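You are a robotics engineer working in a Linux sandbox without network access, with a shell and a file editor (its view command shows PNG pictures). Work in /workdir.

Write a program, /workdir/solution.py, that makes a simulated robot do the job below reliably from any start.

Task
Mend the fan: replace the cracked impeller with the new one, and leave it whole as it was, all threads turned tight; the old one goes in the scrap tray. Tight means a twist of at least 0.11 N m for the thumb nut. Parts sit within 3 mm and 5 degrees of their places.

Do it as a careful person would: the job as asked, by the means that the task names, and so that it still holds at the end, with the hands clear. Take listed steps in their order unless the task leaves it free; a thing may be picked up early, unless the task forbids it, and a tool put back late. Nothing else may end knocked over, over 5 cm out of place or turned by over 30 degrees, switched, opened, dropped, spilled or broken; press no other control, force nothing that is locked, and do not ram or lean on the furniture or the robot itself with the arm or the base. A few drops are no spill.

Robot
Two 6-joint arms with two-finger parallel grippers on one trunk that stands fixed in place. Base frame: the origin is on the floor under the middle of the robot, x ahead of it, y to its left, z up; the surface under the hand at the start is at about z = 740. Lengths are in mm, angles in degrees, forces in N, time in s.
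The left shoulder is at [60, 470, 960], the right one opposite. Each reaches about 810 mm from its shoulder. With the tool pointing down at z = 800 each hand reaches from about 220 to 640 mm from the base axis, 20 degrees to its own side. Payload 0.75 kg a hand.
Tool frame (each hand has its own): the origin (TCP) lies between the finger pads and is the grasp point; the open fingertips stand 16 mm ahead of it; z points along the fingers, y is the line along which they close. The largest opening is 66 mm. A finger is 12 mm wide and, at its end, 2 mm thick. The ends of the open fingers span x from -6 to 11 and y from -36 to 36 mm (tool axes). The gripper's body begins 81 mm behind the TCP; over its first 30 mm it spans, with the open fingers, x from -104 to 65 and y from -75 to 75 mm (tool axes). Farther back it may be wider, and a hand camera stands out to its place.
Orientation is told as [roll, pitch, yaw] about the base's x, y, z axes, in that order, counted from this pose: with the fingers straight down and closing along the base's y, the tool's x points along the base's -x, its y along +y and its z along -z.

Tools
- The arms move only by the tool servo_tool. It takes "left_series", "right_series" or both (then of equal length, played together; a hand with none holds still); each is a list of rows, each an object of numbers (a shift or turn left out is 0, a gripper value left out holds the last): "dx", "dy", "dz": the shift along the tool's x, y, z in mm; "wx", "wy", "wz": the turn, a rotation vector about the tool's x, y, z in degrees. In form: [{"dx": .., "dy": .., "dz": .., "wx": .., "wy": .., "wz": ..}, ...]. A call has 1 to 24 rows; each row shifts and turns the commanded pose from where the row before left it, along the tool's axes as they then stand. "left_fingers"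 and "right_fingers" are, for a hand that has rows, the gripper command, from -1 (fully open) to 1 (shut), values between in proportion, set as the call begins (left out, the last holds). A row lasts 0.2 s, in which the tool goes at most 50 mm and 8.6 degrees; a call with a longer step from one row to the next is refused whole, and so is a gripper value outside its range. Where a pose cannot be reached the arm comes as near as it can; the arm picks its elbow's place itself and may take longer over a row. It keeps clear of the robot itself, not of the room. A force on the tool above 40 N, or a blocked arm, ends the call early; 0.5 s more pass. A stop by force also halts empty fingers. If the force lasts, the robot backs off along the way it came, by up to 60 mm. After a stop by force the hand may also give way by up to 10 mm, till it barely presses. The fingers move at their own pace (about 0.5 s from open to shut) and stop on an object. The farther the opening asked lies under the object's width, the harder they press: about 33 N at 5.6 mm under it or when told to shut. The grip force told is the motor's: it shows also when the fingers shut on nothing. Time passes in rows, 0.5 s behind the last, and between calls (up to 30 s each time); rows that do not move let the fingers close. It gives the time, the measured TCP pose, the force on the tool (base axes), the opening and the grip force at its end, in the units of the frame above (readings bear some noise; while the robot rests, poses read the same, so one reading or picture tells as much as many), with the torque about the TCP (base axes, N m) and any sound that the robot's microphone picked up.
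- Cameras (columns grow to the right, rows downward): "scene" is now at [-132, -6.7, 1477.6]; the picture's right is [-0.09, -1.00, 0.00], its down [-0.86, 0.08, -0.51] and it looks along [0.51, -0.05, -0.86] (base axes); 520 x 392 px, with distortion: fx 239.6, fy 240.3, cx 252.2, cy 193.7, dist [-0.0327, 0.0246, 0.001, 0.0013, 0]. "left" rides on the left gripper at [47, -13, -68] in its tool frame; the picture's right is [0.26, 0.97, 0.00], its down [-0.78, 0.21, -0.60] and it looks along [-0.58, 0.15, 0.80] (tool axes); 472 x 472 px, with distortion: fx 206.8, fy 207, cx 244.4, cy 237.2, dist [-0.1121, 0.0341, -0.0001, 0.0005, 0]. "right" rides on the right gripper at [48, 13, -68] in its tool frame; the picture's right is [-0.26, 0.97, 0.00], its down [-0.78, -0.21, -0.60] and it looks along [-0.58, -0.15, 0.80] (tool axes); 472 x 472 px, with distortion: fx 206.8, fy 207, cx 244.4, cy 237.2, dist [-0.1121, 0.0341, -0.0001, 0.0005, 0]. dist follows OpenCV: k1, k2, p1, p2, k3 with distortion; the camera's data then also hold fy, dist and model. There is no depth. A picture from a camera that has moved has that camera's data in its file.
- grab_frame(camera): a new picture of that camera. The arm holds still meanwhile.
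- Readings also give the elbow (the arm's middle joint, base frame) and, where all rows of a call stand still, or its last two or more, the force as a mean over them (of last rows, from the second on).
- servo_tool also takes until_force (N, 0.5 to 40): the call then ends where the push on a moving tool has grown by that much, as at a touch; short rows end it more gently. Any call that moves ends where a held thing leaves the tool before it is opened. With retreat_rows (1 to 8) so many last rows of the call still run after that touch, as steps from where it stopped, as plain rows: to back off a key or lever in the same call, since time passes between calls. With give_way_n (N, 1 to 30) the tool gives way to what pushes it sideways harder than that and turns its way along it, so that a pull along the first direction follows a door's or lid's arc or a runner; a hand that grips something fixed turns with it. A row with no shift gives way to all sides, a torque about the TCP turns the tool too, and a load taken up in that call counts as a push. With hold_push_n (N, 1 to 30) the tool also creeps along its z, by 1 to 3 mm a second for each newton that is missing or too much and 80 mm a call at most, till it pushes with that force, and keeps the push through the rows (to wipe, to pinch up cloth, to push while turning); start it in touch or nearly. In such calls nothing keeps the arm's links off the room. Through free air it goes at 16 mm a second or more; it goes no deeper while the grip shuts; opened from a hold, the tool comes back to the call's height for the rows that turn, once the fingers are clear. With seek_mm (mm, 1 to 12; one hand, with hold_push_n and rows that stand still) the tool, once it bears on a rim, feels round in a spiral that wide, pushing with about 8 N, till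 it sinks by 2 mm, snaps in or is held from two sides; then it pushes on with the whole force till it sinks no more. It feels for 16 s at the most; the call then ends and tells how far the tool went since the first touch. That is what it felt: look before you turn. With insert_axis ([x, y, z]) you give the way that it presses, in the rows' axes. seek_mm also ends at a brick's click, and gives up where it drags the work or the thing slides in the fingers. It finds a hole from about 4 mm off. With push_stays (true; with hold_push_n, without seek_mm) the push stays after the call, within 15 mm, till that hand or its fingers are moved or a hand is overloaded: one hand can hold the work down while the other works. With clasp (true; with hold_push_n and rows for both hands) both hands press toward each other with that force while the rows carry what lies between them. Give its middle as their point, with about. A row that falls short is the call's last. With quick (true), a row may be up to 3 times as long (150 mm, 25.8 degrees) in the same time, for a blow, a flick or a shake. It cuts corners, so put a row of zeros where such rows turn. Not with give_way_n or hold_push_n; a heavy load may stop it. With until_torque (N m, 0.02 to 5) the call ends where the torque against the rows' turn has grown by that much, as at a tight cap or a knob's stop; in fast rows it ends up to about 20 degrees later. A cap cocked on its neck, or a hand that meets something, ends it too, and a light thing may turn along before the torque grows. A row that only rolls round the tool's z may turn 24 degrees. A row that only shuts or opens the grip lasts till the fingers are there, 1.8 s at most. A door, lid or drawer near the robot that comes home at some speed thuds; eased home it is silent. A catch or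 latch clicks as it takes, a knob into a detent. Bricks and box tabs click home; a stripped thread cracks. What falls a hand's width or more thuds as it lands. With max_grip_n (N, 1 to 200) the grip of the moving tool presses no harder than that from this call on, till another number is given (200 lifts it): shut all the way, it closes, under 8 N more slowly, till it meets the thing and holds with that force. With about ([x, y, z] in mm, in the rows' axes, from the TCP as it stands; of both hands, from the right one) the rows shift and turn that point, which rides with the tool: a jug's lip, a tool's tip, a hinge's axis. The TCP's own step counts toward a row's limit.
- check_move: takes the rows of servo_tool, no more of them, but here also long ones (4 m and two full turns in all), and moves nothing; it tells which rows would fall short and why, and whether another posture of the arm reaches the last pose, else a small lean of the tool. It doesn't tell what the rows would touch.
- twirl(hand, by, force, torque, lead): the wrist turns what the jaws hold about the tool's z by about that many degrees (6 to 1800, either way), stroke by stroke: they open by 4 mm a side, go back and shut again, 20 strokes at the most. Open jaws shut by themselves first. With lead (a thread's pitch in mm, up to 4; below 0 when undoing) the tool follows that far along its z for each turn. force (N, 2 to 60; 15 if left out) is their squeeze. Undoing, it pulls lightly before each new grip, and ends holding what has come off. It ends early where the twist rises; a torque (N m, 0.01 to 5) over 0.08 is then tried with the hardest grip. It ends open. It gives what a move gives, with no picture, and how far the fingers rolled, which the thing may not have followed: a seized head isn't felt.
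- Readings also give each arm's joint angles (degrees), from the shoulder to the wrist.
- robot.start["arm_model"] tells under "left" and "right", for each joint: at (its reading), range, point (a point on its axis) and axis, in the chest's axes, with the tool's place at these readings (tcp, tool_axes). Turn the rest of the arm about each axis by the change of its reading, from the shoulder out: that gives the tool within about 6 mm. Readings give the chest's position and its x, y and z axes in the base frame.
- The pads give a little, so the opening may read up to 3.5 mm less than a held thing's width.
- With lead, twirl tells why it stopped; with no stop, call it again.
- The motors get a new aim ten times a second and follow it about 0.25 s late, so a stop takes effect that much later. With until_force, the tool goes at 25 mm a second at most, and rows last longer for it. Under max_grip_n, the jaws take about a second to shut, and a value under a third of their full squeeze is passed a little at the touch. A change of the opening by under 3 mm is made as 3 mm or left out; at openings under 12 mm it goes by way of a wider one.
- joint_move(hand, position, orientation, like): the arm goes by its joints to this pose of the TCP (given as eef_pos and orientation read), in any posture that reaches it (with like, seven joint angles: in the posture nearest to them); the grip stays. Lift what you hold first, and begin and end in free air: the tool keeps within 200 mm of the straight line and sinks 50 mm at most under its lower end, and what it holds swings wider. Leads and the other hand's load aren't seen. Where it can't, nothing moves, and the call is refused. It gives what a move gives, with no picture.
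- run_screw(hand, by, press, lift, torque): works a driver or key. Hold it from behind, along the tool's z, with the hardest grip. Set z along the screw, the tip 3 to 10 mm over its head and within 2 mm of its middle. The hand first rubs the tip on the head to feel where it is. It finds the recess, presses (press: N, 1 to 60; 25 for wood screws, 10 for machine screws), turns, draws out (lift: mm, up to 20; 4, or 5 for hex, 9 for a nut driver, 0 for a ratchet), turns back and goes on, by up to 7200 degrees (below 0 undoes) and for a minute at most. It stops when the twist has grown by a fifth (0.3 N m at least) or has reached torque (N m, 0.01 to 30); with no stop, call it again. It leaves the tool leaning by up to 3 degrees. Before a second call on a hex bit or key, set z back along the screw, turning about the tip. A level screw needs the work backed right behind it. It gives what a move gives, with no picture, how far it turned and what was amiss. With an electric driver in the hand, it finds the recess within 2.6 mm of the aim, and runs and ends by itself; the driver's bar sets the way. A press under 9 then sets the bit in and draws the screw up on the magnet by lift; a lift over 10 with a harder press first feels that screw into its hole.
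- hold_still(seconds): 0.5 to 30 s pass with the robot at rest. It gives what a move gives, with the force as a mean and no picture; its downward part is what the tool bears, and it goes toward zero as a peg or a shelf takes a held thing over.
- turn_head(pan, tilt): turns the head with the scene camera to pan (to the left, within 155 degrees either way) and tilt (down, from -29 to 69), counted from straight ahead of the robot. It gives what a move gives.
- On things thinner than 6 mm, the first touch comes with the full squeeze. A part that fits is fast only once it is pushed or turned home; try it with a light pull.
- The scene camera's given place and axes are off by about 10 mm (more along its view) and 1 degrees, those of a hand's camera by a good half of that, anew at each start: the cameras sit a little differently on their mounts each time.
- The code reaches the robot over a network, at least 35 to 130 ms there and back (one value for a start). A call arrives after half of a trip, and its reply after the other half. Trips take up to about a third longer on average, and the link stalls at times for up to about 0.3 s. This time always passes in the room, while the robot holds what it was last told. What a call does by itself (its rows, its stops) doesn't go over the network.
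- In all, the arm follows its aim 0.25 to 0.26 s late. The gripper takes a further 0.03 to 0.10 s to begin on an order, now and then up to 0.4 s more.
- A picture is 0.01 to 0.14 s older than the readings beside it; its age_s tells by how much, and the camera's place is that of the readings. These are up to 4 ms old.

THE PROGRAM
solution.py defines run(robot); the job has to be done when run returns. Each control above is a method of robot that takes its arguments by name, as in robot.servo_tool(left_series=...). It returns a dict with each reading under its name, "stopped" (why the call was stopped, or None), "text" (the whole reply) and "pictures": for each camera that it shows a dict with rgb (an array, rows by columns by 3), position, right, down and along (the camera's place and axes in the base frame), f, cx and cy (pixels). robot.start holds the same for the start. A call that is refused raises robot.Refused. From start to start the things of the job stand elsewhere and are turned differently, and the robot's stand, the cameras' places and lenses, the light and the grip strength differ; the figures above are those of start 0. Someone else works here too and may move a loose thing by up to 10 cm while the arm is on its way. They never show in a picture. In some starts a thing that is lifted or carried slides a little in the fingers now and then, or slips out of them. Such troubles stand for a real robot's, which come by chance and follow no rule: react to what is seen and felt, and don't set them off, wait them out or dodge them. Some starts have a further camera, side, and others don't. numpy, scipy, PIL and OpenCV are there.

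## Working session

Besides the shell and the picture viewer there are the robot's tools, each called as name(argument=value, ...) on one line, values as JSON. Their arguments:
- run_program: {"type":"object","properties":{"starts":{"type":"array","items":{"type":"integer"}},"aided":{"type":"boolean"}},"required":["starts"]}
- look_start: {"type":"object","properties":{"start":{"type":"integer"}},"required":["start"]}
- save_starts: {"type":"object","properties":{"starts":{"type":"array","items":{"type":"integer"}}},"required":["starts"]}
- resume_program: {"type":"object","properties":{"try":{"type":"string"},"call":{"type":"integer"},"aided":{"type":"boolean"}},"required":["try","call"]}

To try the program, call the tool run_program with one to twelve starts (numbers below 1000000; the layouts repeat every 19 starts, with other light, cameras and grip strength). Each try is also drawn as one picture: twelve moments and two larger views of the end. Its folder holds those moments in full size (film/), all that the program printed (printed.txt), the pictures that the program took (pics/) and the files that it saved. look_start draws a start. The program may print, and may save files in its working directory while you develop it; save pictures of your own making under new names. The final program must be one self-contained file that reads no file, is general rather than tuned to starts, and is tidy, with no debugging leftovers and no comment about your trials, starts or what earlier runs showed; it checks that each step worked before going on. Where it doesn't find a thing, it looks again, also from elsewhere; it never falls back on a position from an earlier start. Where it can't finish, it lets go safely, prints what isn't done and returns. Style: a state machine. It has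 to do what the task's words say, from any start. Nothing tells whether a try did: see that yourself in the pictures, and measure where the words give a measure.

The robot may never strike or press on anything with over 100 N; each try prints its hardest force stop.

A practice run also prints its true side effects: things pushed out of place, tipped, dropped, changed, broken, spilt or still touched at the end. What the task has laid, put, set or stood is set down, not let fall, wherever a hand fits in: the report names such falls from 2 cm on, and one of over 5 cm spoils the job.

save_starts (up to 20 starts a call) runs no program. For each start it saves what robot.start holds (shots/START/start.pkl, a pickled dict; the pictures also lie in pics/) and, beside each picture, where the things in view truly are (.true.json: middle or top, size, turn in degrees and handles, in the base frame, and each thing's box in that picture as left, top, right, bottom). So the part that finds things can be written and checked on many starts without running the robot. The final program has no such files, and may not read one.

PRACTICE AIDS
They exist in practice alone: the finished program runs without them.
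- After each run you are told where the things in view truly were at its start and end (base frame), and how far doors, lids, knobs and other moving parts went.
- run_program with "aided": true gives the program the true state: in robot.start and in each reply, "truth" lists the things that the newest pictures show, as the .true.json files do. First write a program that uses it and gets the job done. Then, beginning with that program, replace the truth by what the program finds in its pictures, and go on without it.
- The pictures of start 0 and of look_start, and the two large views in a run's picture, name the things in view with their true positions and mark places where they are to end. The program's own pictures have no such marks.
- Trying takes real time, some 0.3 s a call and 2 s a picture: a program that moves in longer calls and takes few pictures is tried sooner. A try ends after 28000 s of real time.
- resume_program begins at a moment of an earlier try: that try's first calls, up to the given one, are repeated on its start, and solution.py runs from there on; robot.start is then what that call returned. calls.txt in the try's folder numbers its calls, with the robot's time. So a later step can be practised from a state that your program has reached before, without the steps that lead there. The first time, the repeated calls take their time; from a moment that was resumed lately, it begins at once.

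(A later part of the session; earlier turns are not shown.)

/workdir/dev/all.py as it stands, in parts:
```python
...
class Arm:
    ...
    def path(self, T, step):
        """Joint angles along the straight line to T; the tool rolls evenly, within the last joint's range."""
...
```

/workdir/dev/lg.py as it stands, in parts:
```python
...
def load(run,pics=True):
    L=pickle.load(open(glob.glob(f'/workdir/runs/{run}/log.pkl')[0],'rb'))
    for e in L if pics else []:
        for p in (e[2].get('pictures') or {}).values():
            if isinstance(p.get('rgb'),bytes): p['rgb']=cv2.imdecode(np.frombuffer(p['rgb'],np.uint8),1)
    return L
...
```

```bash
cd /workdir/dev; cat src/f_job.py
```

```text
# ---------------------------------------------------------------- the job

STROKE = 150.0
TIGHT = 0.2
OFFSETS = [(0.0, 0.0)] + [(r * np.cos(a), r * np.sin(a)) for r, n in ((1.5, 6), (3.0, 8)) for a in np.arange(n) * 2 * np.pi / n]


class Job(Retriever):
    """The states of the job. Each checks its own result and returns the next state."""

    def __init__(self, robot):
        super().__init__(robot)
        self.home = None
        self.calibrated = set()

    def look_around(self):
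        for arm in (self.left, self.right):
            if arm not in self.calibrated:
                if not arm.calibrate():
                    self.travel(arm, reaching(arm.side, SHOULDER[arm.side] * (1, 0.6, 1) + (380, 0, -30)), opening=66)
                    if not arm.calibrate():
                        raise Trouble('the %s camera does not show its fingers' % arm.side)
                self.calibrated.add(arm)
        self.survey([self.tray, self.fan, self.new])
        return self.bring_fan_in

    # the fan is moved to where both hands can work on it, and back at the end

    def nearer_arm(self, *poses):
        return min((self.right, self.left), key=lambda arm: max(range_of(arm.side, pose) for pose in poses))

    def work_place(self):
        """The pose for the fan that suits both arms best and can be reached without touching the tray."""
        fan, (hx, hy) = self.fan.pose, self.fan.half
        rim = np.array([(x, y, 0) for x in np.linspace(-hx, hx, 9) for y in np.linspace(-hy, hy, 7) if abs(x) == hx or abs(y) == hy])
        xy = np.vstack([fan[:2, 3], grid(100, 10)[:, :2] + (400, -60)])
        shifts, to_left = xy - fan[:2, 3], SHOULDER['left'][:2] - xy

        def room(shift, yaw):
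            return self.tray.gap(apply(fan @ flat(0, 0, 0, yaw), rim)[None, :, :2] + shift[:, None]).min(1)
        room_now = min(room(shifts[:1], 0)[0], 30)
        base = 0.02 * norm(shifts, axis=1) + 0.3 * np.maximum(abs(norm(to_left, axis=1) - 625) - 12, 0)
        base += 0.4 * np.maximum(norm(SHOULDER['right'][:2] - xy, axis=1) - 540, 0) + np.maximum(380 - xy[:, 0], 0)
        best = (np.inf, fan)
        for yaw in range(-60, 61, 6):
            skew = abs(abs(wrap(bearing(to_left.T) - yaw_of(fan) - yaw, 180)) - DIAGONAL)
            cost = base + 0.05 * abs(yaw) + 0.6 * np.maximum(skew - 10, 0) + 0.3 * np.maximum(35 - room(shifts, yaw), 0)
            cost += sum(2 * np.maximum(room_now - 3 - room(t * shifts, t * yaw), 0) for t in (0.25, 0.5, 0.75, 1))
            cost[0] -= 5 * (yaw == 0)
            if cost.min() < best[0]:
                best = (cost.min(), flat(*xy[cost.argmin()], TABLE_Z, yaw_of(fan) + yaw))
        return best[1]

    def clear_way(self, goal):
        """Move the new impeller aside if the fan would come too near it on its way to goal."""
        new = self.new
        self.fan_way = [between(self.fan.pose, goal, t) for t in np.linspace(0, 1, 6)]
        gaps = [footprint_gap(pose, self.fan.half, new.pose[:2, 3]) - new.half[0] for pose in self.fan_way]
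        if not new.on_fan and min(gaps) < min(gaps[0] - 2, 35):
            self.rest(self.left)
            self.find(self.right, new)
            self.pick_up(self.right, new, self.grasp_for('right', new, [new.pose])[1])
            self.park(self.right)

    def shift_fan(self, goal):
        """Carry the closed fan by its knob, just above the table."""
        arm = self.nearer_arm(self.fan.pose, goal)
        self.rest(arm.other)
        self.find(arm, self.fan)
        self.pick_up(arm, self.fan, self.grasp_for(arm.side, self.fan, [self.fan.pose, goal])[1])
        arm.move(raised(goal, 14) @ inv(arm.held), 12)
        self.put_down(arm, goal)
        self.find(arm, self.fan)

    def fan_is_at(self, goal, distance, angle):
        return apart(self.fan.pose, goal) < distance and abs(wrap(yaw_of(self.fan.pose) - yaw_of(goal))) < angle

    def bring_fan_in(self):
        seen, arm = self.fan.pose, self.nearer_arm(self.fan.pose)
        self.rest(arm.other)
        self.find(arm, self.fan)
        if self.home is None and apart(seen, self.fan.pose) < 35:
            self.scene_error = frame(self.fan.pose[:3, 3] - seen[:3, 3])
            for thing in (self.tray, self.new):
                thing.pose = self.scene_error @ thing.pose
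        if self.home is None:
            self.home = self.fan.pose
        goal = self.work_place()
        note(work=goal)
        if not self.fan_is_at(goal, 1, 1):
            self.clear_way(goal)
            self.shift_fan(goal)
            if not self.fan_is_at(goal, 15, 8):
                raise Trouble('the fan did not get to the work place')
        self.fan_way = []
        return self.pull_guard

    def put_fan_back(self):
        self.find(self.nearer_arm(self.fan.pose), self.fan)
        for _ in range(3):
            if self.fan_is_at(self.home, 8, 3):
                break
            self.shift_fan(self.home)
        if not self.fan_is_at(self.home, 20, 10):
            raise Trouble('the fan is not back in its place')
        return self.stand_clear

    def stand_clear(self):
        self.rest(self.right)
        self.rest(self.left)

    # the guard

    def pull_guard(self):
        arm, guard = self.right, self.guard
        if not guard.on_fan:
            return self.undo_nut
        self.rest(arm)
        self.hold_fan(NEAR_HOLD, 28)
        away = heading_to('left', self.fan.pose[:3, 3])
        grasp = pointing((0, 0, guard.top - guard.depth), away + 20 - yaw_of(self.fan.pose))
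        self.travel(arm, raised(self.seat(GUARD_SEAT) @ grasp, 80), opening=66)
        self.watch(arm, self.fan, 5)
        self.grip(arm, guard, grasp, GUARD_SEAT)
        start, arm.heard = arm.pose, ''
        held = inv(start) @ guard.pose
        with suppress(Stopped):
            for _ in range(16):
                pull = -arm.force[2]
                if 'pop' in arm.heard or arm.pose[2, 3] > start[2, 3] + 12 or pull > 34:
                    break
                sideways = 1.5 * (pull > 12) * np.array([np.cos(np.radians(away)), np.sin(np.radians(away))])
                arm.push((*sideways, 3.5))
                note(pull=-arm.force[2])
                if self.left.force[2] > 33:
                    self.left.press(28)
        if 'pop' not in arm.heard and (abs(arm.force[2]) > 8 or arm.pose[2, 3] < start[2, 3] + 5):
            raise Trouble('the guard does not come off')
        guard.pose = arm.pose @ held
        self.carry(arm, guard)
        self.set_guard(False)
        arm.move(raised(start, 44), 8)
        self.watch(arm, self.fan, 4)
        self.park(arm)
        return self.undo_nut

    def fit_guard(self):
        arm, guard = self.right, self.guard
        if guard.on_fan:
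            self.pull_guard()
        self.rest(self.left)
        self.find(arm, guard)
        self.fetch(guard)
        self.hover(72)
        self.line_up(SHROUD_TOP + 8)
        arm.heard = ''
        self.insert(SHROUD_TOP + 4, GUARD_SEAT + 4.5)
        with suppress(Stopped):
            for newtons in (12, 20, 26, 31, 35, 38):
                arm.press(newtons, (0, 0, 0))
                note(pushed=(arm.force[2], self.load_height(), arm.heard))
                if 'snap' in arm.heard:
                    break
        if 'snap' not in arm.heard:
            raise Trouble('the guard did not snap home')
        self.let_go(arm)
        self.set_guard(True)
        return self.put_fan_back

    # lining a part up with the shaft

    def fetch(self, thing, across=2.5):
        """Pick up a thing just found, with the right hand upright; a far one is first brought nearer."""
        arm = self.right
        lean, grasp = self.grasp_for('right', thing, [thing.pose], across)
        if lean > 4:
            self.pick_up(arm, thing, grasp)
            self.park(arm)
            self.find(arm, thing)
            lean, grasp = self.grasp_for('right', thing, [thing.pose], across)
        self.pick_up(arm, thing, grasp)

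    def load_height(self):
        return self.right.load_pose[2, 3] - TABLE_Z

    def over_shaft(self, height, offset=(0, 0)):
        """The right hand's pose with its load level over the shaft, its underside at that height."""
        arm = self.right
        yaw = yaw_of(self.fan.pose if arm.load is self.guard else arm.load_pose)
        return flat(*(self.fan.pose[:2, 3] + offset), TABLE_Z + height, yaw) @ inv(arm.held)

    def hover(self, height):
        arm = self.right
        above = self.facing(arm, arm.load_pose, self.seat(height)[:3, 3]) @ inv(arm.held)
        self.travel(arm, self.over_shaft(height) if arm.load is self.guard else above)
        self.watch(arm, self.fan, 4)

    def line_up(self, height):
        arm = self.right
        arm.settle(self.over_shaft(height), across=1.5, point=arm.held[:3, 3])
        self.watch(arm, self.fan, 1)

    def insert(self, above, inside):
        """Lower the load from the height above until it is under the height inside, trying round about."""
        arm = self.right
        for offset in OFFSETS:
            arm.settle(self.over_shaft(above, offset), across=0.6, point=arm.held[:3, 3])
            arm.lower(self.over_shaft(inside - 4, offset), lag=3.0)
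            self.check_load(arm)
            note(insert=(offset, self.load_height()))
            if self.load_height() < inside:
                return offset
            arm.move(self.over_shaft(above, offset), 4, free=False)
        raise Trouble('the %s does not go on' % arm.load.name)

    # the impellers

    def scrap_old(self):
        arm, old, tray = self.left, self.old, self.tray
        self.stop_holding()
        self.rest(self.right)
        self.find(arm, tray)
        self.find(arm, self.fan if old.on_fan else old)
        source = self.seat(IMPELLER_SEAT) if old.on_fan else old.pose
        goal = self.facing(arm, source, tray.pose[:3, 3] + (0, 0, 4))
        grasp = self.grasp_for('left', old, [source, goal])[1]
        if old.on_fan:
            self.lift_off(arm, old, grasp)
        else:
            self.pick_up(arm, old, grasp)
        self.put_down(arm, goal)
        view = self.find(arm, tray)
        if not self.spot(view, arm.pose @ arm.mount, old, 120) or tray.gap(old.pose[:2, 3]) > -45:
            raise Trouble('the cracked impeller is not in the tray')
        self.impeller = self.new
        return self.fit_new

    def fit_new(self):
        arm, new = self.right, self.new
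        if new.on_fan:
            return self.do_up_nut
        self.rest(self.left)
        self.find(arm, new)
        self.fetch(new)
        self.hover(SHAFT_TOP + 14)
        self.line_up(SHAFT_TOP + 6)
        offset = self.insert(SHAFT_TOP + 4, SHAFT_TOP - 7)
        arm.lower(self.over_shaft(IMPELLER_SEAT - 8, offset), lag=3.5, step=3.0)
        note(down=self.load_height())
        self.let_go(arm)
        self.height_on_shaft(new, IMPELLER_SEAT, 3, most=IMPELLER_SEAT + 3)
        return self.do_up_nut

    def height_on_shaft(self, thing, about, slack=1, most=np.inf):
        """The height at which the right camera sees a part on the shaft; the part counts as lost if it is not there."""
        thing.on_fan, thing.lost_at = False, self.fan.pose
        view = self.watch(self.right, self.fan, slack)
        img, edges = view.shade(thing.shade), nut_top_edges if thing is self.nut else hub_edges
        T = inv(self.right.pose @ self.right.mount) @ self.seat(about)
        rough = search(view, img, T, edges, grid(0, 1, np.arange(-8, 12, 0.5)))[1]
        x, _, share = fit(view, img, lambda x: T @ frame(x), edges, np.diag([0.5, 0.5, 5.0]) ** 2, rough[:3, 3], (2, 1.5))
        note(height=(thing.name, share, x + (0, 0, about)))
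        if share < 0.5 or about + x[2] > most:
            raise Trouble('the %s does not sit on the shaft as it should' % thing.name)
        thing.on_fan, thing.lost_at = True, None
        return about + x[2]

    # the nut

    def nut_pose(self, height, roll):
        """The right hand upright on the shaft's axis, round the nut at that height, with its last joint at roll."""
        tip = self.seat(height + self.nut.top - self.nut.depth)[:3, 3]
        T = pointing(tip, heading_to('right', tip), across=0)
        return T @ frame(R=turn((0, 0, roll - joints_for('right', T)[5])))

    def reach_round_nut(self, roll):
        """Bring the open right fingers round the nut on the shaft; gives the nut's height."""
        arm = self.right
        self.travel(arm, self.nut_pose(NUT_SEAT + 60, roll), opening=40)
        self.watch(arm, self.fan, 5)
        arm.settle(self.nut_pose(NUT_SEAT + 22, roll), across=1.5, along=3)
        height = self.height_on_shaft(self.nut, NUT_SEAT + 3)
        if arm.lower(self.nut_pose(height + 1, roll), lag=3.5, step=6):
            raise Trouble('the fingers landed on something at the nut')
        return height

    def regrip_nut(self, height, roll):
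        """Take a new grip on the nut with the last joint at roll; gives the nut's height."""
        arm = self.right
        if arm.width < 32:
            arm.slacken()
            arm.fingers(40)
            arm.slacken()
        arm.roll(roll)
        height = max(self.height_on_shaft(self.nut, height), NUT_SEAT)
        arm.settle(self.nut_pose(height, roll), across=0.9)
        self.shut_on(arm, self.nut)
        return height

    def nut_is_free(self):
        """Pull lightly at the gripped nut; a free one is left lifted."""
        arm = self.right
        start = arm.pose
        for rise, least in ((6, 1.0), (9, 3.0), (12, 6.5)):
            arm.move(raised(start, rise), free=False)
            note(rise=(rise, arm.pose[2, 3] - start[2, 3], arm.force[2]))
            if arm.pose[2, 3] < start[2, 3] + least:
                arm.move(start, free=False)
                return False
        return True

    def undo_nut(self):
        arm, nut = self.right, self.nut
        if not nut.on_fan:
            return self.scrap_old
        self.hold_fan(FAR_HOLD, 19)
        height = self.reach_round_nut(STROKE)
        for _ in range(16):
            height = self.regrip_nut(height, STROKE)
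            arm.roll(-STROKE)
            nut.pose = self.seat(height)
            self.carry(arm, nut)
            arm.load, nut.on_fan = None, True
            if height > SHAFT_TOP - 2.2 and self.nut_is_free():
                arm.load, nut.on_fan = nut, False
                arm.move(raised(arm.pose, 8), 8)
                arm.roll(0)
                self.watch(arm, self.fan, 2)
                self.park(arm)
                return self.scrap_old
        raise Trouble('the nut does not come off')

    def start_nut(self):
        """Set the nut on the shaft and turn it until the thread holds it."""
        arm, nut = self.right, self.nut
        self.find(arm, nut)
        self.fetch(nut, across=0)
        self.hover(SHAFT_TOP + 16)
        for offset in OFFSETS[:7]:
            arm.roll(-STROKE)
            self.line_up(SHAFT_TOP + 6)
            arm.settle(self.over_shaft(SHAFT_TOP + 3.5, offset), across=0.6, point=arm.held[:3, 3])
            arm.lower(self.over_shaft(SHAFT_TOP - 8, offset), lag=2.0, step=1.5)
            note(insert=(offset, self.load_height()))
            self.check_load(arm)
            if self.load_height() < SHAFT_TOP - 3.5:
                self.park(arm)
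                nut.lost_at = nut.overturned(nut.pose)
                raise Trouble('the nut slides over the thread, so it is upside down')
            arm.roll(STROKE, 12)
            self.check_load(arm)
            if not self.nut_is_free():
                arm.load, nut.on_fan = None, True
                return
        raise Trouble('the nut does not take the thread')

    def twist_on_nut(self):
        arm, readings = self.right, []
        for _ in range(3):
            arm.send([arm.aim])
            readings.append(arm.torque[2])
        note(twist=(np.mean(readings), arm.aim[5] - arm.q[5], arm.q[5]))
        return np.mean(readings)

    def tighten(self):
        """Turn on in small steps; gives the greatest twist that the nut took."""
        arm, most = self.right, 0.0
        self.left.press(19)
        for _ in range(15):
            if most < TIGHT and arm.aim[5] < STROKE + 15:
                arm.roll(arm.aim[5] + 2.5)
                if arm.torque[2] > max(most, 0.12):
                    most = max(most, self.twist_on_nut())
        return most

    def do_up_nut(self):
        arm = self.right
        if not self.new.on_fan:
            return self.fit_new
        self.rest(arm)
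        self.hold_fan(FAR_HOLD, 19)
        if self.nut.on_fan:
            height = self.reach_round_nut(-STROKE)
        else:
            self.start_nut()
            height = SHAFT_TOP - 1
        wanted = TIGHT
        for _ in range(16):
            height = self.regrip_nut(height, -STROKE)
            if height > SHAFT_TOP - 1.5:
                arm.push((0, 0, -3))
            try:
                arm.roll(STROKE - 10, 12 if height > NUT_SEAT + 2.2 else 4, until_torque=0.07)
                seated = arm.torque[2] > 0.08
            except Stopped:
                seated = True
            if seated and self.tighten() < wanted:
                wanted = max(wanted - 0.025, 0.15)
            elif seated:
                arm.roll(arm.aim[5] - 1.5)
                self.let_go(arm)
                self.height_on_shaft(self.nut, NUT_SEAT, 2, most=NUT_SEAT + 2.5)
                self.stop_holding()
                return self.fit_guard
        raise Trouble('the nut does not get tight')

    # after trouble

    def hangs_free(self, arm):
        """Whether the hand holds something that neither the thread nor the clips of the fan may have taken."""
        if not arm.load or arm.width < EMPTY_WIDTH:
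            return False
        limit = {self.nut: SHAFT_TOP + 1, self.guard: SHROUD_TOP}.get(arm.load, -np.inf)
        return apart(arm.load_pose, self.fan.pose) > 6 or arm.load_pose[2, 3] > TABLE_Z + limit

    def free_hands(self):
        """Put down what is held, on a free spot or else right below, and bring both hands off the work."""
        for arm in (self.right, self.left):
            arm.doubt()
            if self.hangs_free(arm) and arm.load in self.parts:
                with suppress(Trouble):
                    self.park(arm)
            if self.hangs_free(arm):
                arm.lower(raised(arm.pose, TABLE_Z - 15 - arm.load_pose[2, 3]), lag=3.5, step=3.0)
            if arm is self.left and self.holding:
                self.stop_holding()
            elif arm.load or arm.pose[2, 3] < CLEAR_Z:
                self.let_go(arm, lost=True)


def run(robot):
    job = Job(robot)
    state, failures, troubled = job.look_around, Counter(), False
    while state and failures[state] < 8:
        try:
            note(state=state.__name__)
            if troubled:
                job.free_hands()
                job.retrieve()
            state, troubled = state(), False
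        except (Trouble, robot.Refused) as trouble:
            print('%s: %s' % (state.__name__, trouble))
            note(trouble=str(trouble))
            failures[state] += 1
            troubled = True
    if state:
        print('not done: %s and what follows' % state.__name__)
        for last_step in (job.free_hands, job.free_hands, job.stand_clear):
            with suppress(Trouble, robot.Refused):
                last_step()
```

```bash
cd /workdir/dev; cat src/b_vision.py src/c_models.py
```

```text
# ---------------------------------------------------------------- pictures

def sample(img, uv):
    return map_coordinates(img, [uv[..., 1], uv[..., 0]], order=1, mode='nearest')


def camera_pose(picture):
    u, _, vt = np.linalg.svd(np.array([picture['right'], picture['down'], picture['along']], float).T)
    return frame(picture['position'], u @ vt)


class View:
    """A picture with its lens; blockers are convex solids, in camera axes, that hide what lies behind them."""

    def __init__(self, picture):
        self.rgb = gaussian_filter(np.asarray(picture['rgb'], np.float32), (0.7, 0.7, 0))
        self.size = np.array(self.rgb.shape[1::-1])
        self.focal = np.array([picture['f'], picture.get('fy', picture['f'])], float)
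        self.centre = np.array([picture['cx'], picture['cy']], float)
        self.dist = np.array(picture.get('dist', np.zeros(5)), float)
        self.pose = camera_pose(picture)
        self.blockers = []

    def shade(self, name):
        return self.rgb.max(2) if name == 'brightest' else self.rgb[..., ('red', 'green', 'blue').index(name)]

    def distortion(self, xy):
        k1, k2, p1, p2, k3 = self.dist
        x, y = xy[..., 0], xy[..., 1]
        r2 = x * x + y * y
        gain = 1 + r2 * (k1 + r2 * (k2 + r2 * k3))
        shift = np.stack([2 * p1 * x * y + p2 * (r2 + 2 * x * x), p1 * (r2 + 2 * y * y) + 2 * p2 * x * y], -1)
        return gain[..., None], shift

    def project(self, X):
        xy = X[..., :2] / np.maximum(X[..., 2:], 1.0)
        gain, shift = self.distortion(xy)
        return (xy * gain + shift) * self.focal + self.centre

    def rays(self, uv):
        xy = seen = (np.asarray(uv, float) - self.centre) / self.focal
        for _ in range(12):
            gain, shift = self.distortion(xy)
            xy = (seen - shift) / gain
        return np.concatenate([xy, np.ones_like(xy[..., :1])], -1)

    def shows(self, X):
        """Which of the points (camera axes) lie in the picture and in front of the blockers."""
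        uv = self.project(X)
        inside = (X[..., 2] > 0.45 * norm(X, axis=-1)) & ((uv > 3) & (uv < self.size - 4)).all(-1)
        inside[inside] = ~blocked(np.zeros(3), X[inside], self.blockers)
        return inside


# An edge model is an array of rows (point, direction, sign); the sign tells which side is the brighter, 0 for either.

def line(a, b, n, sign=0):
    a, b = np.array(a, float), np.array(b, float)
    return np.c_[np.linspace(a, b, n), np.tile((b - a) / norm(b - a), (n, 1)), np.full(n, sign)]


def ring(r, z, n, sign=0, at=(0, 0)):
    a = np.linspace(0, 2 * np.pi, n, endpoint=False)
    c, s = np.cos(a), np.sin(a)
    return np.c_[at[0] + r * c, at[1] + r * s, np.full(n, z), -s, c, 0 * a, np.full(n, sign)]


def arc(eye, near, r, z, n, sign):
    """The part of a ring on an upright drum that faces the eye, or the part that faces away."""
    edges = ring(r, z, n, sign)
    facing = edges[:, :2] @ eye[:2] / r - r
    return edges[facing > 3 if near else facing < 0]


def solid(points, grow=0.0):
    planes = np.unique(ConvexHull(np.array(points, float)).equations.round(6), axis=0)
    planes[:, 3] -= grow
    return planes


def box(xs, ys, zs):
    return solid([(x, y, z) for x in xs for y in ys for z in zs])


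def drum(*levels):
    return solid(np.vstack([ring(r, z, 16)[:, :3] for r, z in levels]))


def moved(T, solids):
    return [planes @ inv(T) for planes in solids]


def blocked(eye, X, solids):
    hidden = np.zeros(len(X), bool)
    for planes in solids:
        slope = (X - eye) @ planes[:, :3].T
        t = -(planes[:, :3] @ eye + planes[:, 3]) / np.where(abs(slope) < 1e-9, 1e-9, slope)
        enter = np.where(slope < -1e-9, t, 0.0).max(1)
        leave = np.where(slope > -1e-9, t, 1.0).min(1)
        hidden |= np.maximum(enter, 0) < np.minimum(leave, 1.0)
    return hidden


def outline(view, T, edges):
    """Where the edges of a thing at T (camera axes) lie in the picture, and their normals there."""
    X = apply(T, edges[:, :3])
    uv = view.project(X)
    along = view.project(X + 0.1 * edges[:, 3:6] @ T[:3, :3].T) - uv
    along /= norm(along, axis=1)[:, None] + 1e-12
    return X, uv, np.c_[-along[:, 1], along[:, 0]]


def snap(img, uv, normal, sign, reach):
    """Distance along each normal to the best step in brightness, and its strength."""
    s = np.arange(-reach - 0.5, reach + 0.51, 0.25)
    profile = sample(img, uv[:, None] + normal[:, None] * s[None, :, None])
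    slope = 4 * gaussian_filter1d(profile, 2, axis=1, order=1, mode='nearest')
    slope = np.where(sign[:, None] == 0, abs(slope), slope * sign[:, None])
    peak = np.zeros_like(slope, bool)
    peak[:, 3:-3] = (slope[:, 3:-3] >= slope[:, 2:-4]) & (slope[:, 3:-3] > slope[:, 4:-2])
    k = np.clip((slope * peak * (1 - 0.4 * (s / reach) ** 2)).argmax(1), 1, len(s) - 2)
    i = np.arange(len(uv))
    a, b, c = slope[i, k - 1], slope[i, k], slope[i, k + 1]
    return s[k] + 0.25 * np.clip(0.5 * (a - c) / (a - 2 * b + c - 1e-9), -1, 1), b * peak[i, k]


def fit(view, img, place, model, cov, start, reaches=(4, 3, 2, 1.5)):
    """Fit the numbers x of the pose place(x) to the picture: x, its covariance and the share of edges found."""
    x, prior = np.array(start, float), inv(cov)
    for reach in reaches:
        T = place(x)
        edges = model(inv(T)[:3, 3])
        edges = edges[view.shows(apply(T, edges[:, :3]))]
        if len(edges) < 12:
            return x, cov, 0.0
        _, uv, normal = outline(view, T, edges)
        off, strength = snap(img, uv, normal, edges[:, 6], reach)
        J = np.stack([((view.project(apply(place(x + d), edges[:, :3])) - uv) * normal).sum(1) / 0.01
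                      for d in np.eye(len(x)) * 0.01], 1)
        step = np.zeros(len(x))
        for scale in np.geomspace(reach * 0.7, max(0.3, reach * 0.15), 5):
            weight = (strength > 1.2) / (1 + ((off - J @ step) / scale) ** 2) ** 2 / max(scale, 0.5) ** 2 * 0.5
            info = J.T @ (J * weight[:, None]) + prior
            step = np.linalg.solve(info, J.T @ (weight * off) - prior @ x)
        x = x + step
    good = (abs(off - J @ step) < 0.8) & (strength > 1.2)
    note(fit=(uv, good))
    return x, inv(info), float(good.mean())


def search(view, img, T, model, shifts, yaws=(0,), gap=2.0, cap=15.0):
    """The shift and yaw, in the thing's own axes, at which its edges suit the picture best: score and pose."""
    best = (-np.inf, None)
    for yaw in yaws:
        turned = T @ flat(0, 0, 0, yaw)
        edges = model(inv(turned)[:3, 3])
        edges = edges[view.shows(apply(turned, edges[:, :3]))]
        X, _, normal = outline(view, turned, edges)
        uv = view.project(X[None] + (shifts @ T[:3, :3].T)[:, None])
        step = sample(img, uv + gap * normal) - sample(img, uv - gap * normal)
        step = np.clip(np.where(edges[:, 6] == 0, 0.3 * abs(step), step * edges[:, 6]), -cap, cap)
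        score = step.sum(1) / max(len(edges), 1)
        if score.max() > best[0]:
            best = (score.max(), flat(*shifts[score.argmax()], yaw))
    return best


def grid(span, step, heights=(0,)):
    side = np.arange(-span, span + 0.01, step)
    return np.array([(x, y, z) for x in side for y in side for z in heights], float)


def footprint_gap(pose, half, xy):
    """Distance of points from a box (two half sides) or a disc (one radius) that stands at pose."""
    local = np.asarray(xy)[..., :2] - pose[:2, 3]
    if len(half) == 1:
        return norm(local, axis=-1) - half[0]
    d = abs(local @ pose[:2, :2]) - half
    return norm(np.maximum(d, 0), axis=-1) + np.minimum(d.max(-1), 0)


class TopView:
    """A picture laid flat on a level plane, with maps of the colours that differ from the table's."""
    CELL = 3.0

    def __init__(self, view, camera, height):
        self.xy = np.stack(np.meshgrid(np.arange(205, 900, self.CELL), np.arange(-660, 640, self.CELL), indexing='ij'), -1)
        X = apply(inv(camera), np.dstack([self.xy, np.full(self.xy.shape[:2], TABLE_Z + height)]))
        self.seen = view.shows(X)
        rgb = np.log(cv2.remap(view.rgb, view.project(X).astype(np.float32), None, cv2.INTER_LINEAR) + 6)
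        cool, green, light = rgb[..., 2] - rgb[..., 0], rgb[..., 1] - rgb[..., 0], rgb[..., 0]
        table = self.seen & (self.xy[..., 0] < 720)
        if not table.any():
            raise Trouble('the table is not in view')
        wood = table & (cool <= np.median(cool[table]))
        cool, green, light = (c - np.median(c[wood]) for c in (cool, green, light))

        def ramp(v, a, b):
            return np.clip((v - a) / (b - a), 0, 1)
        grey = ramp(cool, 0.2, 0.4) * ramp(cool, 1.15, 0.95)
        yellow = ramp(green - 0.45 * cool, 0.1, 0.18) * ramp(cool, 0.35, 0.2)
        self.maps = {'pale': np.maximum(grey * ramp(light, -0.9, -0.6), yellow), 'dark': grey * ramp(light, -0.1, -0.35),
                     'blue': ramp(cool, 0.95, 1.2), 'yellow': yellow}

    def blank(self, pose, half):
        self.seen &= footprint_gap(pose, half, self.xy) > 12

    def best(self, colour, half, yaws, allowed):
        """Score and pose of the footprint that the colour fills best while it leaves a band around it empty."""
        band = 10 + 0.15 * half[0]
        n = int((norm(half) + band) / self.CELL) + 1
        cells = np.stack(np.meshgrid(*[np.arange(-n, n + 1) * self.CELL] * 2, indexing='ij'), -1)
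        filled = self.maps[colour] * self.seen

        def share(kernel, least):
            kernel = (kernel / kernel.sum()).astype(np.float32)
            of, seen = (cv2.filter2D(m.astype(np.float32), -1, kernel, borderType=cv2.BORDER_CONSTANT) for m in (filled, self.seen))
            return of / np.maximum(seen, least)
        best = (0.0, None)
        for yaw in yaws:
            gap = footprint_gap(flat(0, 0, 0, yaw), half, cells)
            score = (share(gap < 0, 0.7) - share((gap > self.CELL) & (gap < band), 0.3)) * allowed
            k = np.unravel_index(score.argmax(), score.shape)
            if score[k] > best[0]:
                best = (float(score[k]), flat(*self.xy[k], TABLE_Z, yaw))
        return best


# ---------------------------------------------------------------- the fingers and the things

FINGER_LINES = (((8.9, 2.73, 14.0), (13.81, 12.96, -10.0), 14, 1), ((6.5, -0.1, 16.3), (0.0, 0.05, 14.75), 5, -1),
                ((-2.29, 0.3, 12.0), (-17.77, 4.6, -30.0), 18, -1))
FINGER_TIP = [(8.4, 0, 16.5), (-1.5, 0, 14.5), (8.4, 2, 16.5), (-1.5, 2, 14.5),
              (17, 19, -25), (-17, 19, -25), (18, 4.5, -30), (-18, 4.5, -30)]
FINGER_ROOT = [(x, y, z) for x in (-20, 20) for y, z in ((5, -32), (16, -26), (38, -27), (48, -37), (56, -75), (9, -75))]
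GRIPPER_BODY = [box((-22, 22), (-77, 77), (-112, -58)), box((0, 67), (-35, 35), (-100, -60)),
                box((-106, 0), (-24, 24), (-137, -93)), box((-38, 38), (-38, 38), (-230, -100))]


def finger_edges(width):
    return np.vstack([line(*((np.array(p) + (0, width / 2, 0)) * (1, s, 1) for p in (a, b)), n, -sign * s)
                      for s in (1, -1) for a, b, n, sign in FINGER_LINES])


def finger_solids(width):
    return [solid((np.array(points) + (0, width / 2, 0)) * (1, s, 1), 1.2)
            for s in (1, -1) for points in (FINGER_TIP, FINGER_ROOT)]


def hand_points(width):
    """Points all over the fingers and at the lowest corners of the gripper's body."""
    up, across, out = (a.ravel() for a in np.meshgrid(np.linspace(0, 1, 12), np.linspace(0, 1, 6), (0, 0.5, 1)))
    finger = np.c_[-1.5 - 15.5 * up + across * (10 + 24 * up), width / 2 + 4 * up + out * (2 + 13 * up), TIP - 41 * up]
    body = [(x, s * y, z) for s in (1, -1) for x, y, z in ((20, 48, -37), (-20, 48, -37), (0, 77, -58), (67, 35, -60), (-106, 24, -93))]
    return np.vstack([finger, finger * (1, -1, 1), np.repeat(body, 10, 0)])


PLATE_TOP, FLANGE_TOP, SHROUD_TOP, SHAFT_TOP = 7.0, 29.7, 39.8, 56.0
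IMPELLER_SEAT, NUT_SEAT, GUARD_SEAT = 18.0, 50.0, 33.0
HOUSING_SOLIDS = [box((s * 105.7, s * 110.5), (-75.5, 75.5), (4, FLANGE_TOP - 0.5)) for s in (1, -1)] + [drum((60, 7), (60, 40))]
GUARD_SOLIDS = [drum((65, 0), (65, 10), (56, 31), (17, 42)), drum((16.5, 38), (16.5, 56))]
GUARD_DOME = [drum((56, 10), (56, 31), (17, 42))]
GUARD_RINGS = np.vstack([ring(r, z, 24)[1::2] for r, z in ((27.35, 35.9), (39.3, 32.7), (52.15, 29.8))])
GUARD_SPOKES = np.vstack([line((*22 * way, 37.2), (*48.5 * way, 29.9), 5) for way in ring(1, 0, 12)[:, :2]])
NUT_BODY = np.vstack([ring(9.5, z, 12)[:, :3] for z in (2, 12)])
NUT_SOLIDS = [drum((13.5, 0), (13.5, 14))]
IMPELLER_SOLIDS = [drum((54, 0), (54, 19)), drum((14, 0), (14, 32))]


def plate_edges(eye, solids):
    edges = [ring(7.1, 8.7, 14, 1, (sx * 92.2, sy * 60.15)) for sx in (1, -1) for sy in (1, -1)]
    for s in (1, -1):
        z = PLATE_TOP - (3 if s * eye[1] > 75 else 0.2)
        edges += [line((s * 100, s * 75, z), (-s * 100, s * 75, z), 30, -1),
                  line((s * 110, -s * 72, FLANGE_TOP), (s * 110, s * 72, FLANGE_TOP), 20, -1),
                  line((s * 106.3, -s * 72, FLANGE_TOP), (s * 106.3, s * 72, FLANGE_TOP), 12, 1)]
    edges = np.vstack(edges)
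    return edges[~blocked(eye, edges[:, :3], HOUSING_SOLIDS + solids)]


def lifted(edges, dz):
    return edges + (0, 0, dz, 0, 0, 0, 0)


def knob_edges(eye):
    return np.vstack([arc(eye, True, 16.2, 54.2, 36, -1), arc(eye, False, 16.0, 53.7, 36, -1)])


def open_fan_edges(eye):
    return np.vstack([plate_edges(eye, []), ring(55.5, SHROUD_TOP, 60, 1)])


def far_rim_edges(eye, n):
    edges = arc(eye, False, 63.8, 10, n, 0)
    return edges[~blocked(eye, edges[:, :3], GUARD_DOME)]


def closed_fan_edges(eye):
    guard = np.vstack([knob_edges(eye), far_rim_edges(eye - (0, 0, GUARD_SEAT), 40)])
    return np.vstack([plate_edges(eye, moved(frame((0, 0, GUARD_SEAT)), GUARD_SOLIDS)), lifted(guard, GUARD_SEAT)])


def wire_edges(eye, wires, radius):
    wires = wires[~blocked(eye, wires[:, :3], GUARD_SOLIDS[1:])]
    side = np.cross(wires[:, 3:6], wires[:, :3] - eye)
    side = np.c_[radius * side / norm(side, axis=1)[:, None], np.zeros((len(side), 4))]
    return np.vstack([wires + side, wires - side])


def guard_edges(eye):
    return np.vstack([knob_edges(eye), far_rim_edges(eye, 60), arc(eye, True, 63.6, 0, 60, 0),
                      wire_edges(eye, GUARD_RINGS, 1.05), wire_edges(eye, GUARD_SPOKES, 1.55)])


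def nut_edges(eye):
    if eye[2] < 7:
        return lifted(nut_edges(eye * (1, -1, -1) + (0, 0, 14)) * (1, -1, -1, 1, -1, -1, 1), 14)
    side, slant = 12.4 * np.array([-eye[1], eye[0]]) / norm(eye[:2]), norm(eye[:2]) / norm(eye)
    return np.vstack([ring(3.3, 14, 16 * int(slant < 0.95), 1), arc(eye, False, 12.55, 13.6, 36, 1), arc(eye, True, 12.4, 0.2, 36, 1),
                      line((*side, 2), (*side, 12), int(7 * slant), 1), line((*-side, 12), (*-side, 2), int(7 * slant), 1)])


def nut_top_edges(eye):
    return np.vstack([ring(3.2, 14, 20, 1), arc(eye, True, 12.3, 14, 36, 0), arc(eye, False, 12.55, 13.6, 36, 0)])


def hub_edges(eye):
    return np.vstack([ring(3.2, 32, 16, 1), arc(eye, True, 12.85, 32, 36, -1), arc(eye, False, 12.85, 32, 36, 0)])


class Thing:
    """What is known of a thing. Its pose is that of the middle of its underside; lost_at is where a stray one was last."""

    def __init__(self, name, half, top, colour, least_score, edges=None, shade='blue', solids=(), width=0.0, depth=0.0,
                 yaws=(0,), weight=0.0, most_tilt=53):
        self.name, self.half, self.top, self.weight, self.most_tilt = name, half, top, weight, most_tilt
        self.colour, self.least_score = colour, least_score
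        self.edges, self.shade, self.solids, self.yaws = edges, shade, list(solids), yaws
        self.width, self.depth = width, depth
        self.pose = None
        self.on_fan = False
        self.lost_at = None

    def overturned(self, pose):
        return pose @ frame((0, 0, self.top), turn((180, 0, 0)))

    def gap(self, xy):
        return footprint_gap(self.pose, self.half, xy)
```

```bash
cd /workdir/dev; diff <(sed -n '/def path/,/return path/p' src_023/d_arm.py) <(sed -n '/def path/,/return path/p' src/d_arm.py); ls /workdir; ls /workdir/dev; cat st.py; cat sm.py
```

```text
2c2
<         """Joint angles along the straight line to T; the last joint turns evenly, within its range."""
---
>         """Joint angles along the straight line to T; the tool rolls evenly, within the last joint's range."""
8a9,11
> 
>         def roll_of(q):
>             return q[5] + q[3] * np.cos(np.radians(q[4]))
13c16
<             q[5] = start[5] + t * (goal[5] - start[5])
---
>             q[5] += (1 - t) * roll_of(start) + t * roll_of(goal) - roll_of(q)
dev
pics
runs
shots
solution.py
start0
all.py
an1.py
an2.py
an3.py
an4.py
an5.py
an6.py
arm.py
base.py
build.sh
cams.py
cf.py
core.py
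core2.py
cv1.py
cv2_.py
ds.py
ff.py
fing.pkl
fing1.py
fing2.py
fing3.py
gc.py
gc2.py
gv.py
gw.py
gy.py
h1.py
h2.py
hb.py
hn.py
jj.py
k1.py
k2.py
k3.py
lf.py
lg.py
loc.py
loc2.py
loc3.py
logw.py
mont.py
mount.pkl
nd.py
op.py
ortho.py
ov.py
plan.py
pp.py
q1.py
q2.py
r1.py
r2.py
resume.py
s1.py
sh.py
sl.py
sm.py
src
src_020
src_021
src_023
src_025
src_026
st.py
sub.py
t1.py
top.py
tw.py
vis0.py
wrap.py
x1.py
x10.py
x2.py
x3.py
x4.py
x5.py
x6.py
x7.py
x8.py
x9.py
xdrop.py
xslip.py
# recovery story of a run
from lg import *
K=('located','stray','choice','glimpse','short','trouble','landed','dropped','insert','height','rise','twist')
L=load(sys.argv[1],False); a=int(sys.argv[2]); b=int(sys.argv[3]) if len(sys.argv)>3 else 99999; skip=sys.argv[4:]
for i,(name,kw,r,nt) in enumerate(L):
    if a<=i<=b:
        s=' '.join(f'{k}={fmt(v)[:70]}' for d in nt.get('n',[]) for k,v in d.items() if k in K and k not in skip)
        if s: print(i,s[:230],f"w{r['right_width']}" if 'right_width' in r else '',truth(r,['nut']))
# one-line summaries of runs
from lg import *
import os
for d in sorted(glob.glob(f'/workdir/runs/{sys.argv[1]}_start*'),key=lambda s:int(s.split('start')[-1])):
    if len(sys.argv)>2 and d.split('start')[-1] not in sys.argv[2:]: continue
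    L=load(os.path.basename(d),False); out=[]; low=[]
    for i,(name,kw,r,nt) in enumerate(L):
        for l in r.get('text','').split('\n'):
            if l.startswith('heard'): out.append(f'[{i}:{l[7:30]}]')
        if r.get('stopped') and 'limit' in r['stopped']: out.append(f"STOP{i}{r['stopped'].split('(')[1][0]}")
        for n in nt.get('n',[]):
            if 'state' in n: out.append(f"|{n['state'][:9]}@{i}")
            if 'pull' in n: pull=n['pull']; out=[o for k,o in enumerate(out) if not(o.startswith('pull') and k==len(out)-1)]+[f'pull{pull:.0f}']
            if 'insert' in n: out.append(f"ins{n['insert'][1]:.1f}")
            if 'down' in n: out.append(f"dn{n['down']:.1f}")
            if 'twist' in n: out.append(f"tw{n['twist'][0]:.2f}")
            if 'pushed' in n: out.append(f"p{n['pushed'][0]:.0f}N/{n['pushed'][1]:.1f}")
            if 'resync' in n and not r.get('stopped') and norm(n["resync"][1][:3])>25: low.append(f"{i}:sync")
            if 'trouble' in n: out.append(f"!!{i}:{n['trouble'][:50]}")
            if 'rise' in n and n['rise'][0]==6: out.append(f"r{n['rise'][1]:.1f}")
            if 'share' in n and n['share']<0.62: low.append(f"{i}:{n.get('name','cal')[:3]}{n['share']:.2f}")
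            if 'gauge' in n and n['gauge'][0]<0.55: low.append(f"{i}:g{n['gauge'][0]:.2f}")
            if 'gauge' in n and norm(n['gauge'][1][:3])>2: low.append(f"{i}:slid{n['gauge'][1].round(1)}")
            if 'height' in n and n['height'][1]<0.55: low.append(f"{i}:h{n['height'][1]:.2f}")
    print(d.split('/')[-1],*out,'LOW',*low)
```

```bash
cd /workdir/dev; cat lg.py; cat > j5.py <<'E'
from lg import *
import os
for d in sorted(glob.glob(f'/workdir/runs/{sys.argv[1]}_start*')):
    L=load(os.path.basename(d),False)
    for s in ('left','right'):
        J=np.array([r[s+'_joint angles'] for _,_,r,_ in L if s+'_joint angles' in r])
        print(d[-8:],s,'j5 min %.0f |j4| max %.0f'%(J[:,5].min(),abs(J[:,4]).max()),end='  ')
    print()
E
python3 j5.py 024; python3 j5.py 025
```

```text
import sys,pickle,glob
exec(open('/workdir/dev/all.py').read())
np.set_printoptions(precision=1,suppress=True,linewidth=200)
def load(run,pics=True):
    L=pickle.load(open(glob.glob(f'/workdir/runs/{run}/log.pkl')[0],'rb'))
    for e in L if pics else []:
        for p in (e[2].get('pictures') or {}).values():
            if isinstance(p.get('rgb'),bytes): p['rgb']=cv2.imdecode(np.frombuffer(p['rgb'],np.uint8),1)
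    return L
def fmt(v):
    if isinstance(v,np.ndarray) and v.shape==(4,4): return f"({v[0,3]:.1f} {v[1,3]:.1f} {v[2,3]:.1f} y{yaw_of(v):.1f})"
    if isinstance(v,(float,np.floating)): return f"{v:.2f}"
    if isinstance(v,(tuple,list)): return '('+' '.join(map(fmt,v))+')'
    return str(v)
HIDE={'held','snap','fit','q','offset','mount','width','side','goal','pose','trail','play','x','name'}
def truth(r,names): return ' '.join(f"{t['name'][-5:]}:{','.join(str(int(c)) for c in t.get('centre',t.get('top')))},y{int(t['yaw'])},t{t.get('tilt',0)}" for t in r.get('truth',[]) if any(n in t['name'] for n in names))
if __name__=='__main__':
    L=load(sys.argv[1],False); a,b=int(sys.argv[2]),int(sys.argv[3]); mode=sys.argv[4] if len(sys.argv)>4 else 'n'; names=sys.argv[5:]
    for i,(name,kw,r,nt) in enumerate(L):
        if not a<=i<=b: continue
        notes=' '.join(f'{k}={fmt(v)}' for d in nt.get('n',[]) for k,v in d.items() if k not in HIDE or (k in('goal','pose') and 'a' in mode) or (k in ('x',) and 'x' in mode))
        heard=' '.join(l for l in r.get('text','').split('\n') if l.startswith('heard')); stop=(r.get('stopped') or '')[:110]
        if name=='servo_tool':
            s='left' if 'left_series' in kw else 'right'
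            if 'a' in mode or notes or heard or stop: print(i,s[0]+str(len(kw[s+'_series'])),*([np.array(r[s+'_eef_pos'])] if 'pose=' not in notes and 'a' in mode else []),f"F{np.array(r[s+'_force'])} w{r[s+'_width']}",notes,heard,stop,truth(r,names))
        elif notes: print(i,kw.get('camera',name)[0].upper(),notes,truth(r,names))
_start39 left j5 min 9 |j4| max 7  _start39 right j5 min 32 |j4| max 8  
_start66 left j5 min 2 |j4| max 6  _start66 right j5 min 42 |j4| max 5  
_start73 left j5 min 5 |j4| max 12  _start73 right j5 min 35 |j4| max 5  
_start76 left j5 min 6 |j4| max 6  _start76 right j5 min 36 |j4| max 4  
_start78 left j5 min 9 |j4| max 5  _start78 right j5 min 43 |j4| max 5  
_start79 left j5 min 2 |j4| max 9  _start79 right j5 min 31 |j4| max 4  
_start78 left j5 min 10 |j4| max 5  _start78 right j5 min 43 |j4| max 4  
_start80 left j5 min 11 |j4| max 4  _start80 right j5 min 40 |j4| max 4  
_start81 left j5 min 8 |j4| max 8  _start81 right j5 min 45 |j4| max 5  
_start82 left j5 min 8 |j4| max 7  _start82 right j5 min 44 |j4| max 3  
_start83 left j5 min 7 |j4| max 5  _start83 right j5 min 33 |j4| max 4  
_start84 left j5 min 6 |j4| max 7  _start84 right j5 min 35 |j4| max 3  
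_start85 left j5 min 3 |j4| max 6  _start85 right j5 min 42 |j4| max 3  
_start86 left j5 min 9 |j4| max 6  _start86 right j5 min 40 |j4| max 3  
_start87 left j5 min 4 |j4| max 11  _start87 right j5 min 32 |j4| max 6  
_start88 left j5 min 7 |j4| max 8  _start88 right j5 min 43 |j4| max 2  
_start89 left j5 min 2 |j4| max 10  _start89 right j5 min 37 |j4| max 6  
_start90 left j5 min 10 |j4| max 5  _start90 right j5 min 30 |j4| max 7  
```

```bash
cd /workdir/dev; python3 st.py 027_start81 0 9999 rise twist height | head -40; head -20 ../runs/027_start81/printed.txt
```

```text
49 landed=-0.26 w30.4 b nut:410,-60,797,y-85,t0
117 landed=-0.77 w30.4 b nut:411,-59,797,y-83,t0
223 dropped=((thumb nut undo_nut) 71.65 82.44 0.00) trouble=injected w0.0 b nut:436,-128,758,y72,t18
240 located=(0.86 (440.1 -126.5 751.2 y115.9) 19.33) stray=(thumb nut 10.85 72.28 19.33 -53.90) choice=(-3.42 8.00 -67.42 25 18 378)  b nut:436,-128,758,y72,t18
246 glimpse=(0.92 [ 0.4  0.5 -0.2])  b nut:436,-128,758,y72,t18
249 glimpse=(0.87 [ 0.1  0.  -0. ])  b nut:436,-128,758,y72,t18
254 short=[ 0.8  0.1 -1.8] w42.9 b nut:436,-128,758,y72,t18
270 landed=-1.40 w23.7 b nut:587,-383,747,y-27,t1
282 located=(0.98 (588.8 -380.3 739.5 y16.9) 2.92) stray=(thumb nut -0.53 367.09 2.92 94.49)  b nut:586,-383,747,y-27,t0
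318 landed=1.46 w65.6 b nut:586,-383,747,y-27,t0
359 insert=((0.00 0.00) 45.06) w24.6 
412 dropped=((thumb nut do_up_nut) 23.91 67.84 0.00) trouble=injected w0.0 b nut:395,-104,761,y39,t60
429 located=(0.73 (393.9 -101.4 766.8 y64.8) 93.60)  b nut:395,-104,761,y39,t60
439 located=(0.60 (436.2 -308.5 760.4 y121.5) 88.52)  b nut:395,-104,761,y39,t60
448 located=(0.67 (409.9 -103.1 793.3 y63.0) 83.55)  b nut:395,-104,761,y39,t60
457 located=(0.47 (446.9 -33.1 769.2 y78.7) 63.57)  b nut:395,-104,761,y39,t60
495 landed=-0.29 w24.6 b nut:394,-104,761,y43,t67
499 trouble=the thumb nut is not to be seen w42.6 b nut:394,-104,761,y43,t67
513 located=(0.96 (403.8 -102.3 758.5 y73.4) 67.73) stray=(thumb nut 14.18 41.98 67.73 -69.60) choice=(6.72 16.00 -109.34 25 18 512)  b nut:394,-104,761,y43,t67
519 glimpse=(0.94 [-0.1  0.5  0. ])  b nut:394,-104,761,y43,t67
521 glimpse=(0.96 [ 0.  -0.3  0.2])  b nut:394,-104,761,y43,t67
526 short=[-0.8 -0.2  0.6] w42.6 b nut:394,-104,761,y43,t67
529 trouble=row 23 steps farther than a row can; nothing moved w26.2 b nut:391,-109,821,y38,t66
530 trouble=row 24 steps farther than a row can; nothing moved w26.2 b nut:389,-110,823,y38,t65
531 trouble=row 24 steps farther than a row can; nothing moved w26.2 b nut:388,-111,824,y38,t65
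532 trouble=row 24 steps farther than a row can; nothing moved w26.2 b nut:386,-112,825,y38,t64
533 trouble=row 24 steps farther than a row can; nothing moved trouble=row 24 steps farther than a row can; nothing moved w26.2 b nut:386,-113,826,y38,t64
plan {'do_up_nut': 29, 'undo_nut': 58}
DROP ('thumb nut', 'undo_nut') 72 82 call 223
undo_nut: injected
   at call 223
DROP ('thumb nut', 'do_up_nut') 24 68 call 412
do_up_nut: injected
   at call 412
do_up_nut: the thumb nut is not to be seen
   at call 499
do_up_nut: row 23 steps farther than a row can; nothing moved
   at call 529
do_up_nut: row 24 steps farther than a row can; nothing moved
   at call 530
do_up_nut: row 24 steps farther than a row can; nothing moved
   at call 531
do_up_nut: row 24 steps farther than a row can; nothing moved
   at call 532
do_up_nut: row 24 steps farther than a row can; nothing moved
   at call 533
do_up_nut: row 24 steps farther than a row can; nothing moved
```

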